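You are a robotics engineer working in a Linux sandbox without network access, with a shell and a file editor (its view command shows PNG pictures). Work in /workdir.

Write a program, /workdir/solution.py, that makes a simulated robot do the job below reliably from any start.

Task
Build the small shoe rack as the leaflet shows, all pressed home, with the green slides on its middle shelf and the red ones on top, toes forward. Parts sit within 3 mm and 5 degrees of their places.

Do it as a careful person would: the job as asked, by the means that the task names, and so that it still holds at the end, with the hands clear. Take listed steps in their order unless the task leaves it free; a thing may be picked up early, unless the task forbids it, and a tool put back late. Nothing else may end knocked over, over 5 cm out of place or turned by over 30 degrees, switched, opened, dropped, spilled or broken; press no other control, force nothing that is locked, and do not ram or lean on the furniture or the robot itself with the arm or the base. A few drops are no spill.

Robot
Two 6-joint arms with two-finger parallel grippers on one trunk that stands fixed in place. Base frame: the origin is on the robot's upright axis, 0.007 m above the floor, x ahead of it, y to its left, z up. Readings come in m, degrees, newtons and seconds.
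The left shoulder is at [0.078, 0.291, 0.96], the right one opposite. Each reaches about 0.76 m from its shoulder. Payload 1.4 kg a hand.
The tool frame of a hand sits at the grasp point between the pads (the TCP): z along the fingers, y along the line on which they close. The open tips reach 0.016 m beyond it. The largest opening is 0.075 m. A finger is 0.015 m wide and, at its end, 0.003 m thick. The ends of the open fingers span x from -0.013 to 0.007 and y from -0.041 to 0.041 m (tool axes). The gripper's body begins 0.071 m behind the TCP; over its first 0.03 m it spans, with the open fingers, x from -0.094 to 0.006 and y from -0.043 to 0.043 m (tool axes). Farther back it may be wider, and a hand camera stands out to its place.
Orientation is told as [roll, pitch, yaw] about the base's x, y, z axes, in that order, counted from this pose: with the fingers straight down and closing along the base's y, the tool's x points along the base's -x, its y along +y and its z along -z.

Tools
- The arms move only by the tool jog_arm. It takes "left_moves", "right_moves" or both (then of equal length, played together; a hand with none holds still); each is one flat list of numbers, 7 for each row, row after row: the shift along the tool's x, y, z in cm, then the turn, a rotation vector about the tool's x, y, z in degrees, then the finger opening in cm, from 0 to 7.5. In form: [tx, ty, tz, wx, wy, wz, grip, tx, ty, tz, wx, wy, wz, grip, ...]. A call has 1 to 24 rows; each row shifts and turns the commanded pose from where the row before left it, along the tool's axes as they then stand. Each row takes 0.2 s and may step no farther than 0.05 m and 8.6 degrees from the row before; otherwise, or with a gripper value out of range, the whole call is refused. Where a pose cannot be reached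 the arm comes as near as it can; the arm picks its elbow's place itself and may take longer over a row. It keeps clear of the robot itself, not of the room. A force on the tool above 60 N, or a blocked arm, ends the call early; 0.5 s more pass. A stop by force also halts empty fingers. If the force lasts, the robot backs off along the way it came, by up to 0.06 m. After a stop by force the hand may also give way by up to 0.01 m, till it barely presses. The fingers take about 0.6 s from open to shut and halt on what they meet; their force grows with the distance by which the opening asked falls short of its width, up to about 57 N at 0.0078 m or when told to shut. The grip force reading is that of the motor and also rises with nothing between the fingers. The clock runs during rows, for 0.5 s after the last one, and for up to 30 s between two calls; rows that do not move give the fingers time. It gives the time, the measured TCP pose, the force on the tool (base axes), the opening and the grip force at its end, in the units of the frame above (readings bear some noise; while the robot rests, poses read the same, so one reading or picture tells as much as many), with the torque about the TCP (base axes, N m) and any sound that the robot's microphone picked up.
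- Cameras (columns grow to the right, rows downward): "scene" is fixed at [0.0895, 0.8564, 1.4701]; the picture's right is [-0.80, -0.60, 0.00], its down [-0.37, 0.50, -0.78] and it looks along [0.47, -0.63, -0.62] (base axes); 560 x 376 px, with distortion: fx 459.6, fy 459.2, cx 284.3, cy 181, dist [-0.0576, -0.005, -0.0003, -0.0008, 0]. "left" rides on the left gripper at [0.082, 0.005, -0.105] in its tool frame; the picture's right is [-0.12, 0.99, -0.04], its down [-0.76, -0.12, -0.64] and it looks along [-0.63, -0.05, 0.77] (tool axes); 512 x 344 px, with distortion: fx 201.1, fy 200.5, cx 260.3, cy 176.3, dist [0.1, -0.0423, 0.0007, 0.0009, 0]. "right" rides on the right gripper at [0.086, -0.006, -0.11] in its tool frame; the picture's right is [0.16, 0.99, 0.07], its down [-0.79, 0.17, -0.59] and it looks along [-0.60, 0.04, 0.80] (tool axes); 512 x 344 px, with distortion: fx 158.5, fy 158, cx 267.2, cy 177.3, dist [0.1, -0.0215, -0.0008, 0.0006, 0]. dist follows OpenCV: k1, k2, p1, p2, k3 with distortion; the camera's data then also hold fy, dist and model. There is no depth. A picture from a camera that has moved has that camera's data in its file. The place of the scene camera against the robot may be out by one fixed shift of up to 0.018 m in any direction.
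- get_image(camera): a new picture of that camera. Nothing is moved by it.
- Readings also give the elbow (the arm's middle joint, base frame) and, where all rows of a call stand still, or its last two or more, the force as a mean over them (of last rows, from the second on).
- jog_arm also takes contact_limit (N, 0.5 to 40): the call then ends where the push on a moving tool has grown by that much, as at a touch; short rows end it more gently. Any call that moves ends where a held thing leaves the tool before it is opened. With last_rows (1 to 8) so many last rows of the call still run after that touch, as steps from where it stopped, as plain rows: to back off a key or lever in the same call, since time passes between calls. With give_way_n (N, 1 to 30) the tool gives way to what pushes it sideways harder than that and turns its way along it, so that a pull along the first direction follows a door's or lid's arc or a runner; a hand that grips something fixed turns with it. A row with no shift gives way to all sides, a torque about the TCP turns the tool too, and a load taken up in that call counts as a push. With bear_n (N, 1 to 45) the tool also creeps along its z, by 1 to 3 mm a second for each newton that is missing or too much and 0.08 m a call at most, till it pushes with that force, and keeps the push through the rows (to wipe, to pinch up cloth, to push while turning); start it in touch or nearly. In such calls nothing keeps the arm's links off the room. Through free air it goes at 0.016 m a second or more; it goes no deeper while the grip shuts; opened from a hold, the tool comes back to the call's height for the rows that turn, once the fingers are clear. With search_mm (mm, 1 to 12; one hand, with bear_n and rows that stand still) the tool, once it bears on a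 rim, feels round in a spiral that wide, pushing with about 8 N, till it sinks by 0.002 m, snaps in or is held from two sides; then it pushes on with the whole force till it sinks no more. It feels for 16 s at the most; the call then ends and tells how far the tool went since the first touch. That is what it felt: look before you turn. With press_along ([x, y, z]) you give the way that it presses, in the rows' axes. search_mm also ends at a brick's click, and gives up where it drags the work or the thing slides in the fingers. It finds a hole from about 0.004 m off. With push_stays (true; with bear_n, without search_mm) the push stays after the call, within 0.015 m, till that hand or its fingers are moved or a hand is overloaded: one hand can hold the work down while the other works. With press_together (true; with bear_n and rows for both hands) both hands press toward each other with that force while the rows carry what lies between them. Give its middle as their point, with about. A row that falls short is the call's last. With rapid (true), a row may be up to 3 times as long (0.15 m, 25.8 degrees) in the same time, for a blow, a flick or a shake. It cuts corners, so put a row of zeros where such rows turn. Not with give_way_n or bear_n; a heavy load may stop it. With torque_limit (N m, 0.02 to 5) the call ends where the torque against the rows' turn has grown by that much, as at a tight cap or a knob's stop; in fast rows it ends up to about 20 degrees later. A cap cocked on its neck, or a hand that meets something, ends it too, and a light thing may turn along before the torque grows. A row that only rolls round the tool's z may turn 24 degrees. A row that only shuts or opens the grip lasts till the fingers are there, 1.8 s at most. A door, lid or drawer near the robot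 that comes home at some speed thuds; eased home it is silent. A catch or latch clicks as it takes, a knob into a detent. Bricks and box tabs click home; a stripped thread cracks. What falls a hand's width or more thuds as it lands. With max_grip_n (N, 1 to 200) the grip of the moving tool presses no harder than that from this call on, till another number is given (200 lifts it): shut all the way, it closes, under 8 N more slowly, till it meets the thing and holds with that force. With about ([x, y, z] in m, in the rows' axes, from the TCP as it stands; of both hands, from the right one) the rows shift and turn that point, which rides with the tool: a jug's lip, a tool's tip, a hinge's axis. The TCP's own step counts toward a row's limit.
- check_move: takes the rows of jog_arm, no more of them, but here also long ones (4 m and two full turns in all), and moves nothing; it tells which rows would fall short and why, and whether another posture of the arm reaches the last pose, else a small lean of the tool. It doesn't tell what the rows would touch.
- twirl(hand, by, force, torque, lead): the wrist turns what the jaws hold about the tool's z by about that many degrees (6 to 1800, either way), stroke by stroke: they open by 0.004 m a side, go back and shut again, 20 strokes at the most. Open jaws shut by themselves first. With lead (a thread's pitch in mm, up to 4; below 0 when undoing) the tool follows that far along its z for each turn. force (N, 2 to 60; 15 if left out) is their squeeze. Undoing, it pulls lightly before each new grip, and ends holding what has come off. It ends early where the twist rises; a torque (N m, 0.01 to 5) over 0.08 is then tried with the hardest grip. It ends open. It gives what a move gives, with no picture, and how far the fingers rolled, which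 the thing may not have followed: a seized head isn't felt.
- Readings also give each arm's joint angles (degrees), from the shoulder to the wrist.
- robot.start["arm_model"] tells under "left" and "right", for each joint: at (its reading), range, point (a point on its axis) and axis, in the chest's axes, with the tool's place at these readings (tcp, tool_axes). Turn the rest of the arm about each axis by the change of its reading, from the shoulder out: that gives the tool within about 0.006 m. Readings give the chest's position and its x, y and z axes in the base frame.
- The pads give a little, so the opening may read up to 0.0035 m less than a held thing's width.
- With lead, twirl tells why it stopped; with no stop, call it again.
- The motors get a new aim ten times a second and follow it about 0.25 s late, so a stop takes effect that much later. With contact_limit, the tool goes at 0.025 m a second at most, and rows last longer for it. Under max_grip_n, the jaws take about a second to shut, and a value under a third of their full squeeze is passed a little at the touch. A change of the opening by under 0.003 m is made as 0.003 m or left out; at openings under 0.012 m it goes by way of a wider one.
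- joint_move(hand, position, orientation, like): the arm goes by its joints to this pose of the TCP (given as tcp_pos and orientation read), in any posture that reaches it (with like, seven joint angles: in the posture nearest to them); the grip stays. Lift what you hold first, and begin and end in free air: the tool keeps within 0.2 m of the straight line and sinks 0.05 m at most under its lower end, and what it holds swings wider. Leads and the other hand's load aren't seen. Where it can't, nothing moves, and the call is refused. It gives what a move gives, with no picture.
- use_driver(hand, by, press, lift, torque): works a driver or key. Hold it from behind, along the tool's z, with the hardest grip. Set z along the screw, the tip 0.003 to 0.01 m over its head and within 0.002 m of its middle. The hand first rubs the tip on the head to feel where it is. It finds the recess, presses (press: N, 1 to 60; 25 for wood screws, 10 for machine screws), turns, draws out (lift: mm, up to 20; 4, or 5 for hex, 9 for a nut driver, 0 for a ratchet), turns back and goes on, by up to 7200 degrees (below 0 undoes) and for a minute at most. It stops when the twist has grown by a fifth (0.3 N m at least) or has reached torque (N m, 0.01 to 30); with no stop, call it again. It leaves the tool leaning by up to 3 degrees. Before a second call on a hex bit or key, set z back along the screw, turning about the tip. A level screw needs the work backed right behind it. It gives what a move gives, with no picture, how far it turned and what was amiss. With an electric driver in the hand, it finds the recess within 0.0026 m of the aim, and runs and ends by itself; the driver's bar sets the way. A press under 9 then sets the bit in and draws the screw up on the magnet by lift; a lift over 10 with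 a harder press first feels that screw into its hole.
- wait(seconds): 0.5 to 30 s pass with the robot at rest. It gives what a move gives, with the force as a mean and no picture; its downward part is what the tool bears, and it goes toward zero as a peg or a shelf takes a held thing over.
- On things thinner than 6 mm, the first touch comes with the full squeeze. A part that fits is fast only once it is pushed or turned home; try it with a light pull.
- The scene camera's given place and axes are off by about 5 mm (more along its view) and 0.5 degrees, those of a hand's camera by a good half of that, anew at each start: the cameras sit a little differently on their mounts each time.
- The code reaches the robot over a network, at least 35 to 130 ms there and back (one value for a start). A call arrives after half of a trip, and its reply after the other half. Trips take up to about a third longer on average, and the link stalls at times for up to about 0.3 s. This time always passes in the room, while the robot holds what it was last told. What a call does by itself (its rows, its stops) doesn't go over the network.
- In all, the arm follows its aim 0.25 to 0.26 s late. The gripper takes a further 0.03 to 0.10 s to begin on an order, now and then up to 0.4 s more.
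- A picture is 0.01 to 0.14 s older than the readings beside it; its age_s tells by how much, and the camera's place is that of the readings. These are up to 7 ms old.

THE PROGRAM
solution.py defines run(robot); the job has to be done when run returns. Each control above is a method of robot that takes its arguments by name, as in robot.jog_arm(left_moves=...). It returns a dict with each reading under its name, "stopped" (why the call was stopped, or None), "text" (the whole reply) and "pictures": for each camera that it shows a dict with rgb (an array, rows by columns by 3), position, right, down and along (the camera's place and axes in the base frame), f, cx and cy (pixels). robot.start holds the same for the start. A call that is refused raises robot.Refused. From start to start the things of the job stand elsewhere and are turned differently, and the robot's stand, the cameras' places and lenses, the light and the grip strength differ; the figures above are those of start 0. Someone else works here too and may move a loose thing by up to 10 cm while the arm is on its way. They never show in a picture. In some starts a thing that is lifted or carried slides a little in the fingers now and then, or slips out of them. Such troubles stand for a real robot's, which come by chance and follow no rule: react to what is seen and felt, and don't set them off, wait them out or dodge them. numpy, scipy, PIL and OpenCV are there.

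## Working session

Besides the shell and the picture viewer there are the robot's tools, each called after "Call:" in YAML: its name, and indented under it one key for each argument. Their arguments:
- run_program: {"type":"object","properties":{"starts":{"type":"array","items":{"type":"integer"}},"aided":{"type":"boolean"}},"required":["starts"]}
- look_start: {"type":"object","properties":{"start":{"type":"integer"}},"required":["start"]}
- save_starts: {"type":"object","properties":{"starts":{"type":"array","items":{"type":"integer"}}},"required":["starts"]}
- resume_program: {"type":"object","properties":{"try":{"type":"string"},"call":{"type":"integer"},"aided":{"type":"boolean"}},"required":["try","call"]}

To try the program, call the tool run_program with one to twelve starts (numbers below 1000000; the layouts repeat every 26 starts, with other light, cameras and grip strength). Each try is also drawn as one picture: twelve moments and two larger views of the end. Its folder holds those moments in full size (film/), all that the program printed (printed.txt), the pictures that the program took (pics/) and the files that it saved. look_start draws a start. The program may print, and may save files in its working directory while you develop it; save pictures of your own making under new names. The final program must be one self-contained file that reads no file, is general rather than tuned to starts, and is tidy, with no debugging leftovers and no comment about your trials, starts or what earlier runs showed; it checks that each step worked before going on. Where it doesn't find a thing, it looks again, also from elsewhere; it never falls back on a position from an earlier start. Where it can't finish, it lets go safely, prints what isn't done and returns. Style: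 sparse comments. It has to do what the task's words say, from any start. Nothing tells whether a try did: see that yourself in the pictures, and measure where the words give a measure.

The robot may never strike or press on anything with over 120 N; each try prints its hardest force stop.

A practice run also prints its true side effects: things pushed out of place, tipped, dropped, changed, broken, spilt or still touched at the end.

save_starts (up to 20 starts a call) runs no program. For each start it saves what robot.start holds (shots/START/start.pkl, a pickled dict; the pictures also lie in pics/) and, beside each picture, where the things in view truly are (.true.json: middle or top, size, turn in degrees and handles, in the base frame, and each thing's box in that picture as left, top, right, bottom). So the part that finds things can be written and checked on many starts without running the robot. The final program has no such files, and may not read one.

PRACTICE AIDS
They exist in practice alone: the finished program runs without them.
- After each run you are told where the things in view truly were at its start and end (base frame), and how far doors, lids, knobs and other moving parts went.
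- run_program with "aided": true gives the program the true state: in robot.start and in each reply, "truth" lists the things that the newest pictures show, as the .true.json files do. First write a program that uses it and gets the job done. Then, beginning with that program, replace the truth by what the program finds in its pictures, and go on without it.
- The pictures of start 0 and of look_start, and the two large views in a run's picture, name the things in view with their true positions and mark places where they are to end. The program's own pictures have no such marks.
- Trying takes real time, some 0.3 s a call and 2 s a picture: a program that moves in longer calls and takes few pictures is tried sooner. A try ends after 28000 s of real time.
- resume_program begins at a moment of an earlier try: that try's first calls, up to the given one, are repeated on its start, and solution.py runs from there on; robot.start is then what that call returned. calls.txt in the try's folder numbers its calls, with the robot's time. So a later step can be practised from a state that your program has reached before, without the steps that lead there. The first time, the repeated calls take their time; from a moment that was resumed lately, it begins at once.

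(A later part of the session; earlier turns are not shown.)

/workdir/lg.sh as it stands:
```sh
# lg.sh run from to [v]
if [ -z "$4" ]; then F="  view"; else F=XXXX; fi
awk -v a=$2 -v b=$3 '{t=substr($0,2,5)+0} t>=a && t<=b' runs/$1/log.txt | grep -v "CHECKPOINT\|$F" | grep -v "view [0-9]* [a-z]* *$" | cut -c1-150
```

```bash
cd /workdir && cat > t50.py <<'E'
import sys,pickle,glob,numpy as np
for r in sys.argv[1:]:
    last=None
    for f in sorted(glob.glob(f'runs/{r}/v*.pkl')):
        d=pickle.load(open(f,'rb'))
        for u in d['truth']:
            if 'blue' in u['name']:
                c=np.array([*u['centre'],u['yaw']])
                if last is None or np.abs(c-last)[:3].max()>0.004: print(r,f[-8:],round(d['t']),d['call'],c.round(3))
                last=c
E
python t50.py 058_start206 058_start230 058_start227; sh lg.sh 058_start206 742 830 ; echo; sh lg.sh 058_start230 652 730
```

```text
058_start206 v001.pkl 14 5 [ 0.468  0.116  0.775 83.   ]
058_start206 v308.pkl 772 624 [4.38e-01 7.50e-02 7.76e-01 9.60e+01]
058_start206 v311.pkl 775 628 [4.34e-01 4.10e-02 7.76e-01 9.70e+01]
058_start206 v314.pkl 786 637 [4.31e-01 3.20e-02 7.75e-01 9.60e+01]
058_start230 v001.pkl 15 5 [  0.455   0.172   0.766 -80.   ]
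058_start230 v029.pkl 90 59 [  0.46    0.171   0.766 -81.   ]
058_start230 v268.pkl 690 531 [  0.459   0.132   0.766 -74.   ]
058_start230 v271.pkl 693 535 [  0.463   0.097   0.766 -75.   ]
058_start227 v001.pkl 13 5 [   0.501   -0.133    0.758 -105.   ]
058_start227 v049.pkl 119 92 [   0.496   -0.134    0.758 -106.   ]
058_start227 v095.pkl 229 184 [   0.493   -0.13     0.758 -106.   ]
[  742 #599] slide off [ 0.7  0.6 -0.3] [0.05 0.07 0.15]
[  742 #599] STEP 13 the pink shelf
[  746 #600] > take right pink shelf2 tilt 15
[  753 #609] grip miss [ 0.6 -0.4  1. ] [0.17 0.19 0.16] nudge 0.0 26.0
[  754 #610] width 0.013 0.01364615664835815
[  759 #612] > hand_over right 
[  761 #615] slip [ 0.1  0.2 -0.1] [ 0.01 -0.14 -0.08]
[  764 #618] slip [ 0.1  0.2 -0.1] [ 0.04 -0.18 -0.08]
[  764 #618] > take left pink shelf2 tilt 90
[  775 #630] grip miss [ 0.7 -0.4  0.6] [-0.07  1.26  0.01] nudge 0.0 40.0
[  777 #631] width 0.02 0.019349453732975454
[  777 #631] > release right
[  786 #638] slip [-2.1 -0.1  0.6] [ 0.28 -0.78 -0.14]
[  789 #641] slip [-2.6 -0.1  0.6] [ 0.32 -0.83 -0.06]
[  791 #644] slip [-2.8 -0.1  0.8] [ 0.13 -0.7   0.16]
[  791 #644] > watch right  
[  796 #648] TROUBLE the cream shelf isn't seen where it should be
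[  796 #648] > draw_back
[  800 #650] > review
[  812 #669] > hand_over left 
[  815 #672] slip [-0.3  0.   0. ] [-0.05 -0.1   0.01]
[  818 #675] slip [-0.5  0.   0.1] [ 0.   -0.26 -0.02]
[  818 #675] > take right pink shelf2 tilt 90
[  828 #687] grip miss [ 1.4  1.8 -0.7] [ 0.17  0.08 -0.13] nudge 0.0 40.0

[  652 #505] slide off [-0.5 -0.8 -0. ] [-0.01 -0.13  0.67]
[  652 #505] STEP 13 the pink shelf
[  657 #506] > take right pink shelf2 tilt 15
[  667 #515] grip miss [-3.1 -0.4  0.5] [ 0.06 -0.59  0.05] nudge 0.0 26.0
[  670 #517] width 0.0122 0.013138887992808688
[  675 #519] > hand_over right 
[  678 #522] slip [-0.2  0.4 -0.5] [-0.11 -0.19  0.12]
[  681 #525] slip [-0.2  0.4 -0.5] [-0.14 -0.19  0.11]
[  681 #525] > take left pink shelf2 tilt 90
[  693 #537] grip miss [-0.9 -0.  -2.7] [-0.17  0.05 -0.15] nudge 0.0 40.0
[  696 #539] width 0.0189 0.01863090952868574
[  696 #539] > release right
[  706 #546] slip [-0.5  0.   0.3] [ 0.28 -0.31  0.14]
[  709 #549] slip [-1.2  0.1  0.6] [ 0.35 -0.4   0.25]
[  712 #552] slip [-1.8  0.1  1.1] [ 0.2  -0.58  0.28]
[  712 #552] > watch right  
[  716 #556] TROUBLE the cream shelf isn't seen where it should be
[  716 #556] > draw_back
[  720 #558] > review
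```

```bash
cd /workdir && cat ps.py; sh lg.sh 058_start206 759 790 v; python ps.py 058_start206 762 787 "scene" 2
```

```text
"""ps.py run t0 t1 [cams] : the program's pictures between two times"""
import sys,glob,cv2,numpy as np
d='runs/'+sys.argv[1];a,b=map(float,sys.argv[2:4]);cams=sys.argv[4] if len(sys.argv)>4 else 'left right scene';c=int(sys.argv[5]) if len(sys.argv)>5 else 5
G=[(int(l.split()[0]),float(l.split()[1])) for l in open(d+'/calls.txt') if 'get_image' in l]
F=[f for f in sorted(glob.glob(d+'/pics/*.png'),key=lambda f:int(f.split('/')[-1].split('_')[0])) if '/000_' not in f]
print(len(G),len(F));ims=[];W=1600//c
for (n,t),f in zip(G,F):
    cam=f.split('_')[-1][:-4]
    if a<=t<=b and cam in cams:
        im=cv2.imread(f);im=cv2.resize(im if cam=='scene' else im[::-1,::-1],(W,W*344//512),interpolation=cv2.INTER_AREA)
        cv2.putText(im,'%d %ds %s'%(n,t,cam[0]),(3,14),0,.5,(0,255,255),1);ims.append(im)
ims+=[ims[0]*0]*(-len(ims)%c)
cv2.imwrite('v/a.png',np.vstack([np.hstack(ims[i:i+c]) for i in range(0,len(ims),c)]))
[  759 #612] > hand_over right 
[  761 #615]   view 301 right bl1(99,0.95,0.5) pi2(319,0.99,0.6)
[  761 #615]   view 302 scene bl1(213,0.97,0.1) cr0(98,0.84,0.1)
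[  761 #615] slip [ 0.1  0.2 -0.1] [ 0.01 -0.14 -0.08]
[  764 #618]   view 303 right cr0(77,0.94,0.5) pi2(319,0.99,0.2)
[  764 #618]   view 304 scene bl1(214,0.98,0.1) cr0(96,0.82,0.0) pi2(89,0.98,0.1)
[  764 #618] slip [ 0.1  0.2 -0.1] [ 0.04 -0.18 -0.08]
[  764 #618] > take left pink shelf2 tilt 90
[  770 #622]   view 305 left pi2(136,0.99,1.0)
[  770 #622]   view 306 right cr0(77,0.91,0.3) pi2(319,0.99,1.2)
[  770 #622]   view 307 scene bl1(214,0.98,0.1) cr0(110,0.90,0.1) pi2(123,0.98,0.2)
[  772 #626]   view 308 left pi2(156,0.89,1.0)
[  772 #626]   view 309 right pi2(321,1.00,1.0)
[  772 #626]   view 310 scene !bl1(49,0.22,0.1) !cr0(34,0.28,0.0) pi2(122,0.98,0.2)
[  775 #630]   view 311 left pi2(119,0.88,0.7)
[  775 #630]   view 312 right pi2(310,1.00,0.2)
[  775 #630]   view 313 scene !bl1(43,0.20,0.1) !cr0(20,0.16,0.1) pi2(119,0.98,0.2)
[  775 #630] grip miss [ 0.7 -0.4  0.6] [-0.07  1.26  0.01] nudge 0.0 40.0
[  777 #631] width 0.02 0.019349453732975454
[  777 #631] > release right
[  786 #638]   view 315 scene !bl1(33,0.15,0.0) !cr0(22,0.18,0.1) pi2(139,0.87,2.5)
[  786 #638] slip [-2.1 -0.1  0.6] [ 0.28 -0.78 -0.14]
[  789 #641]   view 317 scene !bl1(39,0.18,0.0) !cr0(24,0.19,0.1) pi2(163,0.99,0.6)
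[  789 #641] slip [-2.6 -0.1  0.6] [ 0.32 -0.83 -0.06]
441 441
```

View /workdir/v/a.png

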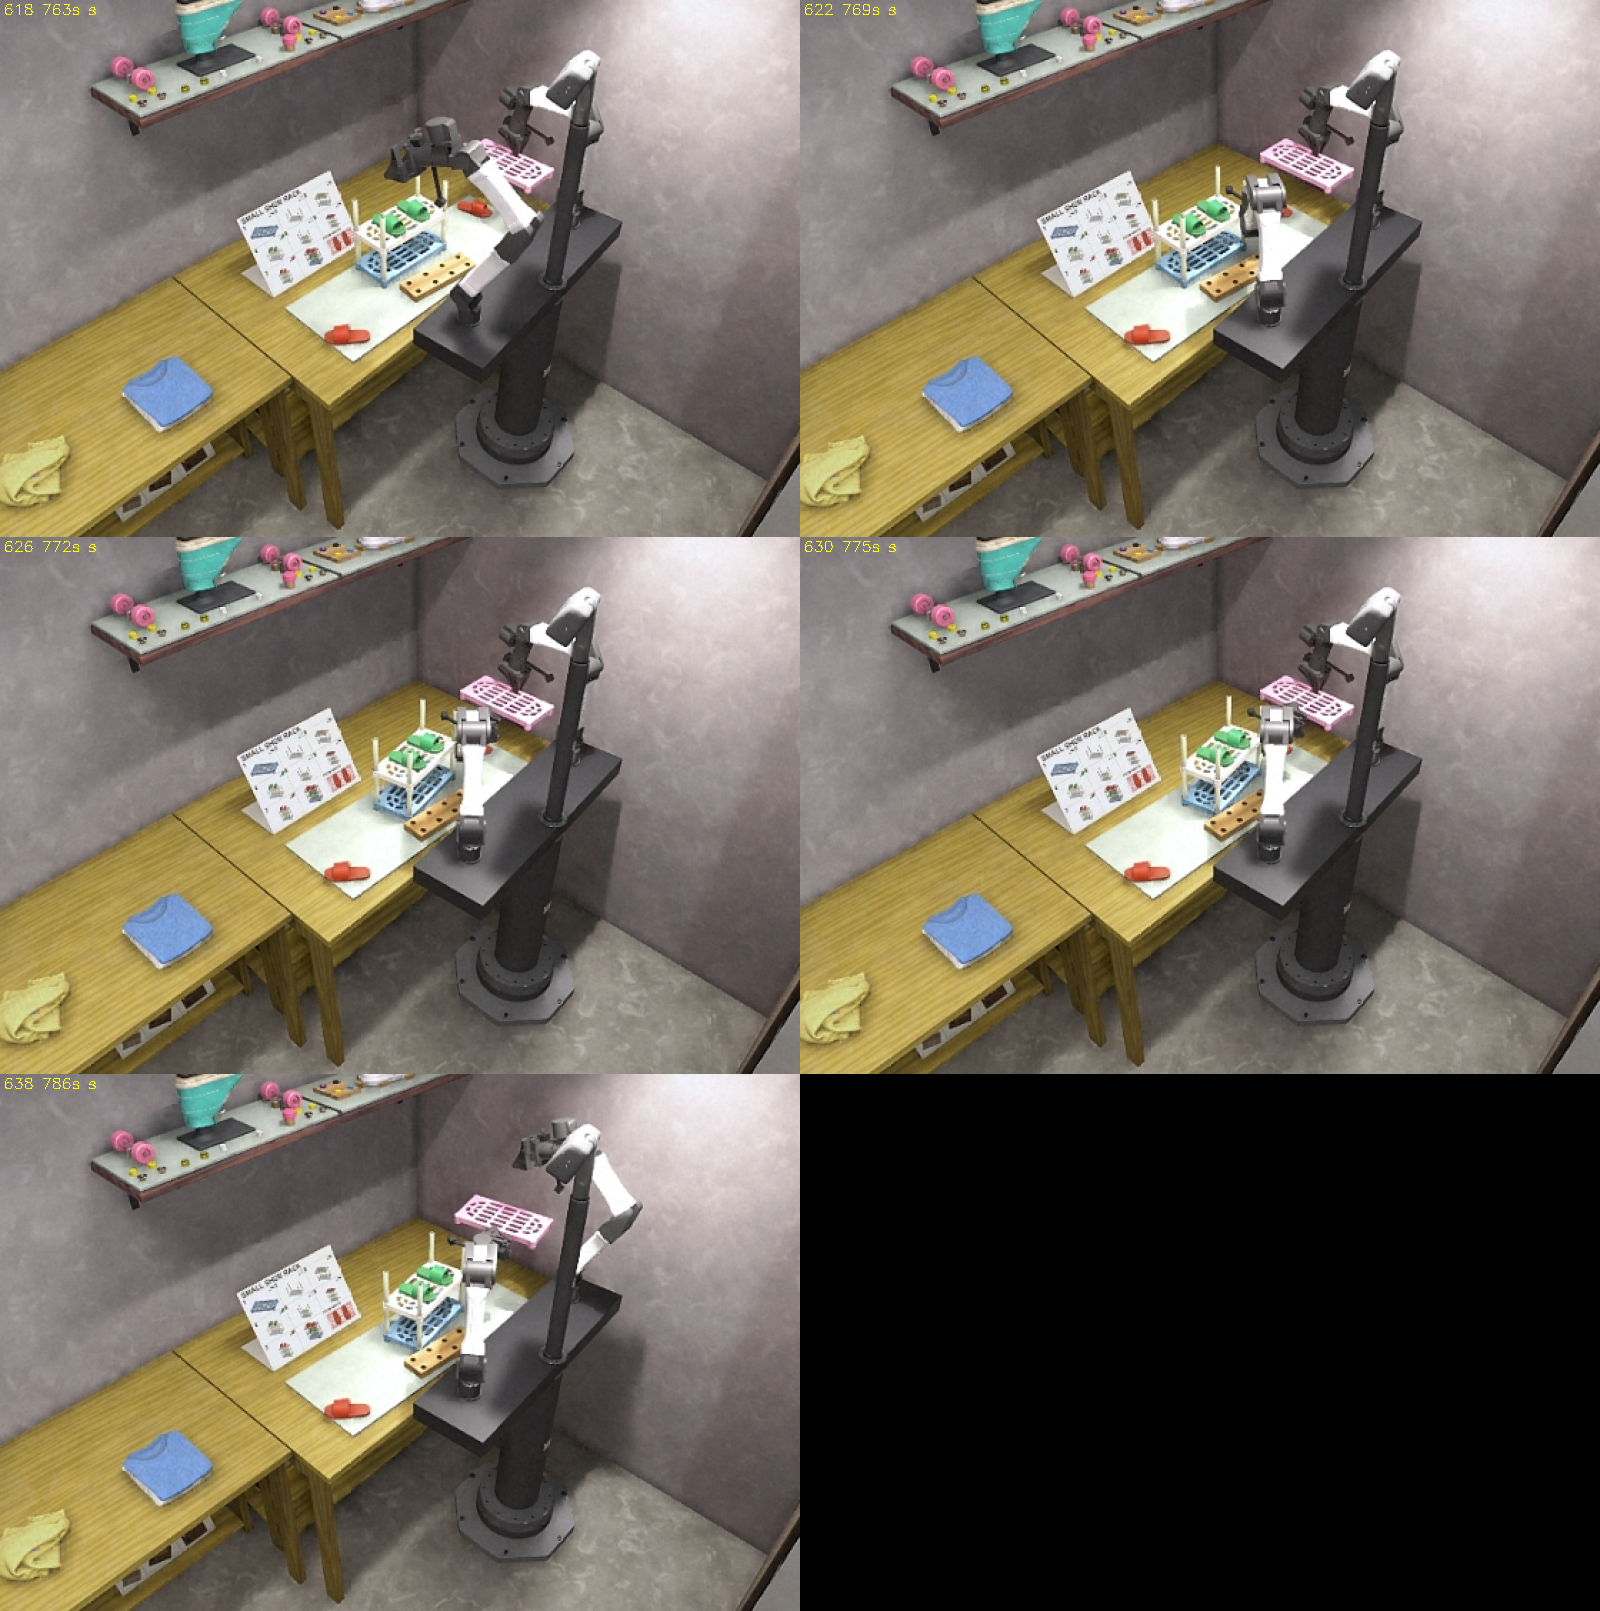

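```bash
cd /workdir && cat src/arms.py; sed -n 1,40p src/plan.py
```

```text
# ---------------------------------------------------------------- moving the arms

OPEN = 0.075
ASLANT = -tool_axes(*combinations(range(0, 360, 15), (30, 60, 75)))[..., 2]
PARKED = {"left": pose(tool_axes(40, 28), (0.22, 0.43, 1.05)), "right": pose(tool_axes(0, 28), (0.26, -0.31, 1.05))}
RAISED = {hand: pose(tool_axes(5 * side, 72), (0.3, 0.32 * side, 1.28)) for hand, side in SIDE.items()}


class Trouble(Exception):
    """A step didn't go as it should."""


class Arms:
    """Moves the soft, sticky arms so that the hands truly get where they should."""

    STICKING = np.array([0.1, 0.3, 0.15, 0.6, 0.45, 0.4])
    SCATTER = np.array([0.1, 0.15, 0.25, 0.25, 0.2, 0.2])

    def __init__(self, robot, world):
        self.robot, self.world = robot, world
        self.aim = dict(world.q)
        self.opening = {hand: min(world.width[hand], OPEN) for hand in SIDE}
        self.droop = {hand: np.zeros(6) for hand in SIDE}
        self.force = {hand: np.zeros(3) for hand in SIDE}
        self.snaps, self.stopped, self.reply, self.adrift = 0, None, robot.start, set(SIDE)

    def note(self, reply):
        self.reply = reply
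        self.world.read(reply)
        self.force = {hand: np.array(reply[hand + "_contact_force"]) for hand in SIDE}
        self.snaps += sum(line.count("snap") for line in reply["text"].split("\n") if "heard" in line)
        self.stopped = reply["stopped"] or ("out of reach" if "out of reach" in reply["text"] else None)

    def anchor(self, hand):
        """Makes the commanded pose, from which the rows count and which a stop changes, that of the aim."""
        T = forward(hand, self.aim[hand])[0]
        turn = Rotation.from_matrix(T[:3, :3] @ DOWN_TOOL).as_euler("xyz", degrees=True)
        with contextlib.suppress(self.robot.Refused):
            self.note(self.robot.joint_move(hand=hand, position=T[:3, 3].tolist(), orientation=turn.tolist(),
                                            like=list(self.reply[hand + "_joint angles"])))
            if not self.stopped:
                self.adrift.remove(hand)

    def send(self, paths, pressing=False, **options):
        """Runs the hands' aims through lists of joint angles, a row for each, and lets the arms come to rest."""
        for hand in self.adrift & set(paths):
            self.anchor(hand)
        longest = max(len(path) for path in paths.values()) + 2
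        for first in range(0, longest, 24):
            moves, aims = {}, {}
            for hand, path in paths.items():
                q = np.asarray(path)[np.minimum(np.arange(first, min(first + 24, longest)), len(path) - 1)]
                T = forward(hand, np.vstack([self.aim[hand], q]))[0]
                steps = untwist(inv(T[:-1]) @ T[1:])
                rows = np.c_[100 * steps[:, :3], np.degrees(steps[:, 3:]), np.full(len(q), 100 * self.opening[hand])]
                moves[hand + "_moves"], aims[hand] = rows.ravel().tolist(), q[-1]
            try:
                reply = self.robot.jog_arm(**moves, **options)
            except self.robot.Refused as refusal:
                raise Trouble(f"a move was refused: {refusal}")
            self.aim.update(aims)
            self.note(reply)
            if self.stopped:
                self.adrift = set(SIDE)
                self.aim.update({hand: self.world.q[hand] for hand in paths})
                if pressing:
                    return
                raise Trouble(f"a move ended early: {self.stopped}")

    def paced(self, hand, path, stride):
        """Rows along a path of joint angles, at most stride apart, easing in and out."""
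        path = np.vstack([self.aim[hand], path])
        path = np.vstack([np.linspace(a, b, 2 + int(np.abs(b - a).max()))[1:] for a, b in zip(path, path[1:])])
        path = np.vstack([self.aim[hand], path])
        T = forward(hand, path)[0]
        far, turn = gap(T[:-1], T[1:])
        run = np.r_[0, np.cumsum(np.maximum(far / stride, turn / min(8.2, 250 * stride)) + 1e-9)]
        n = int(np.ceil(run[-1] + (1 if run[-1] > 2 else 0)))
        pace = np.r_[0.5, np.ones(n - 2), 0.5] if n > 3 else np.ones(n)
        at = np.cumsum(pace) / pace.sum() * run[-1]
        return np.stack([np.interp(at, run, joint) for joint in path.T], 1)

    def lead(self, hand, change):
        """How far the aims must lie beyond the joints to move them by this change."""
        return self.droop[hand] + self.STICKING * np.clip(change / 0.1, -1, 1)

    def learn(self, hand, change):
        miss = self.aim[hand] - self.world.q[hand] - self.lead(hand, change)
        self.droop[hand] += np.clip(miss, -0.8, 0.8) * 0.5 * (np.abs(change) > 0.3)

    def relax(self, hand):
        """Takes the pull off the joints, so that they stay put."""
        self.send({hand: self.paced(hand, [self.world.q[hand] + self.droop[hand]], 0.02)})

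    def grip(self, hand, opening, force=200):
        self.opening[hand] = opening
        self.send({hand: [self.aim[hand]]}, max_grip_n=force)

    def joints(self, hand, goal):
        q, room = self.world.joints_for(hand, goal)
        if np.min(room) < 0:
            raise Trouble("a pose is out of reach")
        return q

    def glide(self, hand, goal, stride=0.015):
        """A straight move."""
        here, q = self.world.hand(hand), self.world.q[hand]
        path = self.joints(hand, blend(here, goal, np.linspace(0, 1, 2 + int(gap(here, goal)[0] / 0.01))[1:]))
        leads = self.lead(hand, np.diff(np.vstack([q, path]), axis=0))
        self.send({hand: self.paced(hand, np.vstack([q + leads[0], path + leads]), stride)})

    def approach(self, hand, goal, back, again=False):
        """Draws back and comes to the goal with each joint running one way, so that the last miss can be taken off."""
        q, off = self.joints(hand, np.array([goal, shift(*back) @ goal]))
        if again:
            aim, way, reached = self.approached
            aim = aim + (q - reached) - 0.4 * np.clip(q - reached, -self.SCATTER, self.SCATTER)
        else:
            way = np.where(q > off, 1, -1)
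            aim = q + self.lead(hand, way)
        swing = np.maximum(2 * self.STICKING + 2 * self.SCATTER - np.abs(q - off), 0)
        self.send({hand: self.paced(hand, [self.world.q[hand] + off - q, aim + off - q - way * swing, aim + off - q, aim], 0.004)})
        self.approached = aim, way, self.world.q[hand]
        self.learn(hand, way)

    def sink(self, hand, depth):
        """Goes on straight down after an approach."""
        here = self.world.hand(hand)
        change = self.joints(hand, shift(z=-depth) @ here) - self.world.q[hand]
        self.send({hand: self.paced(hand, [self.aim[hand] + change], 0.003)})

    def press(self, points, most):
        """Hands bear straight down on their points, harder and harder, till something snaps or an aim leads a joint by most."""
        rest = {hand: self.world.q[hand] for hand in points}
        trim = {hand: np.zeros(6) for hand in points}
        for force in (8, 16, 23, 29, 34, 39, 44):
            paths, spent = {}, []
            for hand, q in rest.items():
                lead = trim[hand] + force * 0.7 ** (len(points) - 1) * yielding(hand, q, points[hand])
                share = min(most / np.abs(lead).max(), 1)
                paths[hand] = self.paced(hand, [np.clip(q + share * lead, JOINT_LOW, JOINT_HIGH)], 0.012)
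                spent.append(share < 1)
            if self.snaps:
                break
            self.send(paths, pressing=True)
            sunk = max((forward(hand, q)[0] - forward(hand, self.world.q[hand])[0])[2, 3] for hand, q in rest.items())
            if all(spent) or self.stopped or sunk > 0.014 + 0.0006 * force:
                break
            for hand, q in rest.items():
                trim[hand][3:] += 0.7 * (q - self.world.q[hand])[3:]
        for pressing in (True, False):
            if pressing or self.stopped:
                self.send({hand: self.paced(hand, [q], 0.025) for hand, q in rest.items()}, pressing)

    def room(self, hand, q, obstacles, width=None):
        """Clearance of the arm and what it holds, at each of a stack of joint angles."""
        world, held = self.world, self.world.held(hand)
        centres, radii = world.balls(hand, q, width)
        load = apply(world.hand(hand, q=q), apply(world.relative(held, hand), held.shape.points * world.size) if held else FINGER_GAP)
        centres, radii = np.concatenate([load, centres], -2), np.r_[np.zeros(load.shape[-2]), radii]
        own = self_distance(centres[..., HAND_BALLS, :], radii[HAND_BALLS], centres[..., UPPER_ARM_BALLS, :])
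        return np.min([2 * own, clearance(centres, radii, *obstacles[0]), ball_distance(centres, radii, *obstacles[1]) - 0.015], 0)

    def standoff(self, hand, T, least, ways=None):
        """The nearest pose, at least so far off T along one of the ways, that has free air round it."""
        world, steps = self.world, np.arange(17)
        poses = pose(T[:3, :3], T[:3, 3] + np.atleast_2d(way_off(T) if ways is None else ways)[:, None] * steps[:, None] / 100)
        q, room = world.joints_for(hand, poses)
        width = max(self.opening[hand], world.width[hand])
        clear, passage = (self.room(hand, q, world.obstacles(hand, [world.held(hand)], solid), width) for solid in (True, False))
        cut_off = np.minimum.accumulate(passage, 1) < min(passage[0, 0], 0) - (0.008 if len(poses) == 1 else 0.001)
        beyond_reach = (np.minimum.accumulate(room, 1) < 1) & (steps > 0)
        merit = np.minimum(clear, 0.02) + np.minimum(steps - 100 * least, 0) - 0.5 * cut_off - 99 * beyond_reach - steps / 1e6
        return poses.reshape(-1, 4, 4)[merit.argmax()]

    def way_out(self, hand):
        """A pose in free air that the empty hand gets to, turning as it goes, with the least touching."""
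        world = self.world
        moves = world.rng.normal([0, 0, -0.025, 0, 0, 0], spread([35, 12, 25], [6, 15, 6]), (2000, 1, 6))
        poses = world.hand(hand) @ twist(moves * np.linspace(0.1, 1, 10)[:, None])
        q, room = world.joints_for(hand, poses)
        keep = np.argsort(-np.minimum(room, 1).min(1))[:400]
        obstacles = world.obstacles(hand, solid=False)
        touch = clearance(*world.balls(hand, q[keep]), *obstacles[0]).min(1, initial=0.003)
        return poses[keep[np.argmax(4 * touch + np.minimum(self.room(hand, q[keep, -1], obstacles), 0.02))], -1]

    def back_off(self, hand, least, way=None):
        world, held = self.world, self.world.held(hand)
        self.glide(hand, self.standoff(hand, world.hand(hand), least, ASLANT if held and world.roofed(held) else way))
        for _ in range(2):
            if not held and clearance(apply(world.hand(hand), FINGER_GAP), 0, *world.boxes(solid=False), 0) < 0.003:
                log("way out")
                self.glide(hand, self.way_out(hand), 0.008)

    def vias(self, hand, start, goal, scatter):
        """Postures strewn round the straight way, mostly above it."""
        rng, n = self.world.rng, int(400 * scatter)
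        poses = forward(hand, start + rng.choice([0, 0, 0.3, 0.5, 0.7, 1, 1], (n, 1)) * (goal - start))[0]
        size = rng.uniform(0.1, scatter, (n, 1))
        poses[:, :3, 3] += size * rng.normal([-0.04, 0, 0.07], 0.06, (n, 3))
        outward = rz(bearing(hand, poses[:, :3, 3]))[..., 1] * rng.normal(-0.1, 0.2, (n, 1))
        poses[:, :3, :3] = rot(size * (outward + rng.normal(0, 0.3, (n, 1)) * UP)) @ poses[:, :3, :3]
        q, room = inverse(hand, poses)
        return q[room > 5]

    def route(self, hand, goal):
        """Corners of a path in joint angles that keeps clear of everything."""
        world, start = self.world, self.world.q[hand]
        obstacles = world.obstacles(hand, [world.held(hand)])
        width = max(world.width[hand], self.opening[hand])
        A, B = forward(hand, np.array([start, goal]))[0]
        ends = self.room(hand, np.array([start, goal]), obstacles, width) - 0.003

        def shortfall(q):
            T = forward(hand, q)[0]
            needed = np.minimum(np.minimum(ends[0] + 0.25 * gap(T, A)[0], ends[1] + 0.25 * gap(T, B)[0]), 0.022)
            return needed - self.room(hand, q, obstacles, width)

        @functools.cache
        def blocked(a, b):
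            return shortfall(np.linspace(a, b, 3 + int(np.abs(np.subtract(a, b)).max() / 2.5))).max()

        for scatter, allowed in ((1.6, 0), (4, 0), (4, 0.006), (1.6, 0.012), (4, 0.012)):
            vias = self.vias(hand, start, goal, scatter)
            nodes = np.vstack([start, goal, vias[shortfall(vias) < allowed][:int(60 * scatter)]])
            far = effort(nodes[:, None] - nodes) + 10 * (1 - np.eye(len(nodes)))
            nodes = [tuple(node) for node in nodes]
            for i, j in zip(*np.unravel_index(np.argsort(far[0][:, None] + far + far[1], None), far.shape)):
                if all(blocked(nodes[a], nodes[b]) <= allowed for a, b in ((0, i), (j, 1), (i, j))):
                    return [nodes[k] for k in dict.fromkeys([0, i, j, 1])]
        raise Trouble("no clear way for the arm")

    def travel(self, hand, goal, check=None):
        """Goes by a clear way. With a check, it does so in legs and ends, telling False, where the check fails."""
        corners = np.array(self.route(hand, self.joints(hand, goal)))
        change = corners[-1] - corners[-2]
        corners[-1] += self.lead(hand, change)
        rows = self.paced(hand, corners[1:], 0.01)
        for leg in np.array_split(rows, 1 + len(rows) // 24 if check else 1):
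            self.send({hand: self.paced(hand, leg, 0.035 if check else 0.045)})
            if check and not check():
                return False
        self.learn(hand, change)
        return True

    def park(self, hand):
        carried = self.world.held(OTHER[hand])
        goal = (RAISED if carried and carried.shape is SHELF else PARKED)[hand]
        if gap(self.world.hand(hand), goal)[0] > 0.03:
            self.opening[hand] = OPEN
            self.travel(hand, goal)


# ---------------------------------------------------------------- choosing grips and places

NEVER, NARROW, BATCH = 1000.0, 0.005, 5000
SAME = {TUBE: np.array([flip @ pose(rz(a)) for flip in (np.eye(4), pose(rx(180), TUBE_LENGTH * UP)) for a in range(0, 360, 15)]),
        SHELF: pose(rz([0, 180])), SLIDE: np.eye(4)[None]}
# How far to the side the fingers may come down: a slide's soft, round strap makes way for them.
NUDGES = {TUBE: np.zeros(1), SHELF: np.zeros(1), SLIDE: np.array([0, -0.003, 0.003, -0.006, 0.006])}


class Grip:
    """A hand's pose in a thing, the opening to come with, the width that it holds, and its drawback."""

    def __init__(self, T, opening, width, cost):
        self.T, self.opening, self.width, self.cost = T, opening, width, cost


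def grips_for(shape, s):
    if shape is TUBE:
        return [Grip(pose(tool_axes(0, tilt), (TUBE_LENGTH * s - 0.016) * UP) @ shift(z=-short), 0.04, 2 * TUBE_RADIUS * s,
                     cost + (tilt < 0)) for tilt in range(-90, 91, 6) for short, cost in ((0, 0), (0.008, 3.2), (0.011, 14))]
    if shape is SLIDE:
        strap = [Grip(pose(tool_axes(heading, tilt), np.array([0.017 + way * back, 0, 0.024]) * s), OPEN, SLIDE_WIDTH * s,
                      abs(tilt - 15) / 40 + 60 * back)
                 for heading, way in ((0, -1), (180, 1)) for tilt in (-20, 0, 15, 25, *range(33, 75, 4)) for back in (0, 0.012)]
        aslant = [Grip(pose(rx(lean) @ tool_axes(heading, tilt), (x * s, 0, 0.029)), OPEN, SLIDE_WIDTH * s, 6 + abs(lean) / 3)
                  for heading, x in ((0, 0.011), (180, 0.023)) for tilt in (0, 15, 30, 38, 46) for lean in (-16, -8, 8, 16)]
        heel = [Grip(pose(tool_axes(0, tilt), (x * s, 0, 0.005)) @ shift(*-FINGERTIP), OPEN, 0.047 * s, 12)
                for x in (-0.02, -0.036) for tilt in range(20, 50, 5)]
        return strap + aslant + heel
    rim = [Grip(pose(tool_axes(heading, tilt), (0, RIM_AT * s, 0)), 0.026, 0.0134 * s, abs(tilt - 15) / 40)
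           for heading in (0, 180) for tilt in range(-18, 55, 3)]
    edge = [Grip(pose(tool_axes(heading, 90) @ rz(roll), np.array([x, 0.002 - SHELF_HALF[1], -SKIRT / 2]) * s), 0.04, SKIRT * s,
                 1 + abs(heading - 90) / 60 + 15 * abs(x))
            for heading in range(45, 136, 15) for roll in (-90, 90) for x in (-0.05, 0, 0.05)]
    rib = [Grip(pose(tool_axes(heading, tilt), (SLOT_PITCH[0] / 2 * s, heading / 90 * (tilt - 21) * 0.00018, -0.009)) @ shift(-0.0015, 0, -0.016),
                0.03, 0.008 * s, 12 + abs(tilt - 21) / 40) for heading in (-90, 90) for tilt in range(0, 55, 3)]
    return rim + edge + rib
```

```bash
cd /workdir && sed -n 120,198p src/kin.py; grep -n "def balls" -A32 src/world.py; cat off.py
```

```text
def tool_axes(heading, tilt):
    """Fingers down, then leaning by tilt towards the heading; they close level."""
    return rz(heading) @ ry(-np.asarray(tilt, float)) @ DOWN_TOOL


def combinations(*values):
    return [a.ravel() for a in np.meshgrid(*values, indexing="ij")]


# ---------------------------------------------------------------- arm geometry

SHOULDER_Z, UPPER_ARM, WRIST_LINK = 0.96, 0.264, 0.074
FOREARM, FOREARM_BEND = np.hypot(0.245, 0.06), np.arctan2(0.06, 0.245)
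TCP_FROM_WRIST = np.array([0.044, 0.0, 0.1663])
JOINT_LOW = np.array([-148.0, -88, 2, -88, -88, -118])
JOINT_HIGH = np.array([148.0, 118, 175, 88, 88, 118])
JOINT_STIFFNESS = np.array([225.0, 225, 240, 13, 11, 10])
LEVEL_TOOL = np.array([[0.0, 0, 1], [0, 1, 0], [-1, 0, 0]])


def arm_base(hand):
    return np.array([0.06, 0.3 * SIDE[hand], SHOULDER_Z])


def bearing(hand, p):
    d = p - arm_base(hand)
    return np.degrees(np.arctan2(d[..., 1], d[..., 0]))


def forward(hand, q):
    """Tool pose, and a point on each joint's axis and that axis."""
    q = np.moveaxis(np.asarray(q, float), -1, 0)
    swing = rz(q[0])
    shoulder = arm_base(hand) + 0.02 * swing[..., 0]
    elbow = shoulder + UPPER_ARM * (swing @ ry(q[1]))[..., 2]
    fore = elbow + swing @ ry(q[1] + q[2] - 90) @ [0.245, 0, 0.06]
    link = swing @ ry(q[1] + q[2] + q[3] - 90)
    wrist = fore + WRIST_LINK * link[..., 0]
    R = link @ rz(q[4]) @ rx(q[5]) @ LEVEL_TOOL
    points = np.stack([shoulder - 0.02 * swing[..., 0], shoulder, elbow, fore, wrist, wrist], -2)
    axes = np.stack([swing[..., 2], swing[..., 1], swing[..., 1], swing[..., 1], link[..., 2], R[..., 2]], -2)
    return pose(R, wrist + R @ TCP_FROM_WRIST), points, axes


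def joint_room(q):
    return np.minimum(q - JOINT_LOW, JOINT_HIGH - q).min(-1)


def effort(change):
    return length(change * [1, 1, 1, 0.6, 0.5, 0.3])


def inverse(hand, T):
    """Joint angles for tool poses and the room (degrees, 1 for 1 mm of reach) that they leave."""
    w = T[..., :3, 3] - T[..., :3, :3] @ TCP_FROM_WRIST - arm_base(hand)
    swing = np.degrees(np.arctan2(w[..., 1], w[..., 0]))
    M = rz(-swing) @ T[..., :3, :3] @ LEVEL_TOOL.T
    pitch = np.arctan2(-M[..., 2, 0], M[..., 0, 0])
    r = length(w[..., :2]) - 0.02 - WRIST_LINK * np.cos(pitch)
    h = w[..., 2] + WRIST_LINK * np.sin(pitch)
    d = np.hypot(r, h)
    bend = np.arccos(np.clip((d * d - UPPER_ARM ** 2 - FOREARM ** 2) / (2 * UPPER_ARM * FOREARM), -1, 1))
    lean = np.arctan2(r, h) - np.arctan2(FOREARM * np.sin(bend), UPPER_ARM + FOREARM * np.cos(bend))
    bend = bend + FOREARM_BEND
    q = np.degrees(np.stack([np.radians(swing), lean, bend, pitch - lean - bend + np.pi / 2,
                             np.arcsin(np.clip(M[..., 1, 0], -1, 1)), np.arctan2(-M[..., 1, 2], M[..., 1, 1])], -1))
    return q, np.minimum(joint_room(q), 1000 * (UPPER_ARM + FOREARM - d))


def yielding(hand, q, point):
    """How far the joints' aims have to lead them (degrees) for each newton that a point of the hand bears down with."""
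    _, joints, axes = forward(hand, q)
    return np.degrees(-np.cross(axes, point[..., None, :] - joints)[..., 2] / JOINT_STIFFNESS)


def read_pose(reply, hand):
    R = Rotation.from_euler("xyz", reply[hand + "_orientation"], degrees=True).as_matrix()
    return pose(R @ DOWN_TOOL, reply[hand + "_tcp_pos"])
274:    def balls(self, hand, q=None, width=None):
275-        """Centres and radii of the balls of a hand and its arm."""
276-        q = self.q[hand] if q is None else q
277-        own = hand_balls(self.width[hand] if width is None else width, self.mount[hand][:3, 3])
278-        centres, radii = link_balls(*forward(hand, q)[1:])
279-        return np.concatenate([apply(self.hand(hand, q=q), own[:, :3]), centres], -2), np.r_[own[:, 3], radii]
280-
281-    def screens(self, camera, skip=()):
282-        """The boxes and balls that can hide something from a camera."""
283-        frames, boxes = (a[len(self.fences):] for a in self.boxes(skip, False))
284-        balls = [self.balls(hand) for hand in SIDE if hand != camera]
285-        return (frames, boxes + [[-0.002, -0.002, 0], [0.002, 0.002, 0]],
286-                np.vstack([c for c, _ in balls]), np.concatenate([r for _, r in balls]) + 0.007)
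287-
288-    def obstacles(self, hand, skip=(), solid=True):
289-        return (*self.boxes(skip, solid), self.floor), self.balls(OTHER[hand])
290-
291-    # -- looking
292-
293-    def view(self, camera, picture):
294-        view = View(camera, picture)
295-        if camera != "scene":
296-            self.mask_hand(view)
297-        return view
298-
299-    def mask_hand(self, view):
300-        view.cover([apply(inv(self.on_hand(view.camera)), piece) for piece in hand_pieces(self.width[view.camera])])
301-
302-    def take(self, fit, seen, prior):
303-        self.fuse(seen, inv(fit.spread) - inv(prior), np.linalg.solve(fit.spread, fit.shift))
304-
305-    def see_fingers(self, view):
306-        hand, edges = view.camera, finger_edges(self.width[view.camera])
"""Offline replay helpers."""
import os,sys
os.environ['MODS']='kin shapes cam world arms hunt eyes plan job devhooks';os.environ['OMP_NUM_THREADS']=os.environ['OPENBLAS_NUM_THREADS']='1'
exec(open('/workdir/dev.py').read())
def log(*a,uv=None):
    if uv: uv[0].uv=uv[1]
    else: print(*a)
def job_of(run):
    F=sorted(glob.glob(f'runs/{run}/c[0-9s]*.pkl'));c=pickle.load(open(F[0],'rb')) if F else dict(start=start(int(run.split('start')[1])))
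    j=Job(type('R',(),dict(start=c['start'])))
    for h in SIDE: j.world.mask_hand(j.world.lens[h])
    return j
def at_view(j,run,n):
    d=pickle.load(open(f'runs/{run}/v{n:03d}.pkl','rb'));set_state(j.world,d['state']);v=j.world.view(d['cam'],d['pic']);v.truth=d['truth'];return v
def overlay(w,v,things=None,k=2,fits=()):
    im=cv2.resize(v.rgb,None,fx=k,fy=k,interpolation=cv2.INTER_CUBIC)
    for t in (w.known() if things is None else things):
        T=scaled(inv(w.camera(v.camera))@w.place(t),1/w.size);uv,ok=v.project(apply(T,t.shape.edges(inv(T)[:3,3])[:,:3]))
        for u in uv[ok]: cv2.circle(im,tuple(int(a) for a in (u+.5)*k),0 if k<3 else 1,(255,0,255),-1)
    for f in fits:
        if f and f.count:
            for u,m in zip(f.uv,f.met): cv2.circle(im,tuple(int(a) for a in (u+.5)*k),1,(0,255,0) if m else (255,0,0),-1)
    cv2.drawContours(im,[c*k for c in cv2.findContours(v.mask,cv2.RETR_LIST,cv2.CHAIN_APPROX_SIMPLE)[0]],-1,(255,255,0))
    return im if v.camera=='scene' else im[::-1,::-1]
def crop(w,v,th,size=400,extra=None,fit=None):
    T=scaled(inv(w.camera(v.camera))@w.place(th),1/w.size);uv,ok=v.project(apply(T,th.shape.edges(inv(T)[:3,3])[:,:3]))
    c=((uv.min(0)+uv.max(0))/2);r=np.ptp(uv,axis=0).max()*.62;k=size/2/r
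    im=cv2.warpAffine(v.rgb,np.array([[k,0,size/2-k*c[0]],[0,k,size/2-k*c[1]]]),(size,size),flags=cv2.INTER_CUBIC)
    im=np.uint8(255*(im/255)**.7)
    if fit is None:
        for u in uv[ok]: cv2.circle(im,tuple(int(round(a)) for a in (u-c)*k+size/2),1,(255,0,255),-1)
    elif fit and fit.count:
        for u,m in zip(fit.uv,fit.met): cv2.circle(im,tuple(int(round(a)) for a in (u-c)*k+size/2),1,(0,0,255) if m else (255,0,255),-1)
    return im if v.camera=='scene' else im[::-1,::-1]
def tile(ims,c=4):
    ims=list(ims)+[ims[0]*0]*(-len(ims)%c);cv2.imwrite('v/a.png',np.vstack([np.hstack(ims[i:i+c]) for i in range(0,len(ims),c)])[...,::-1])
def tour_view(j,d):
    set_state(j.world,d['state']);v=j.world.view(d['cam'],d['pic']);v.truth=d['truth'];return v
```

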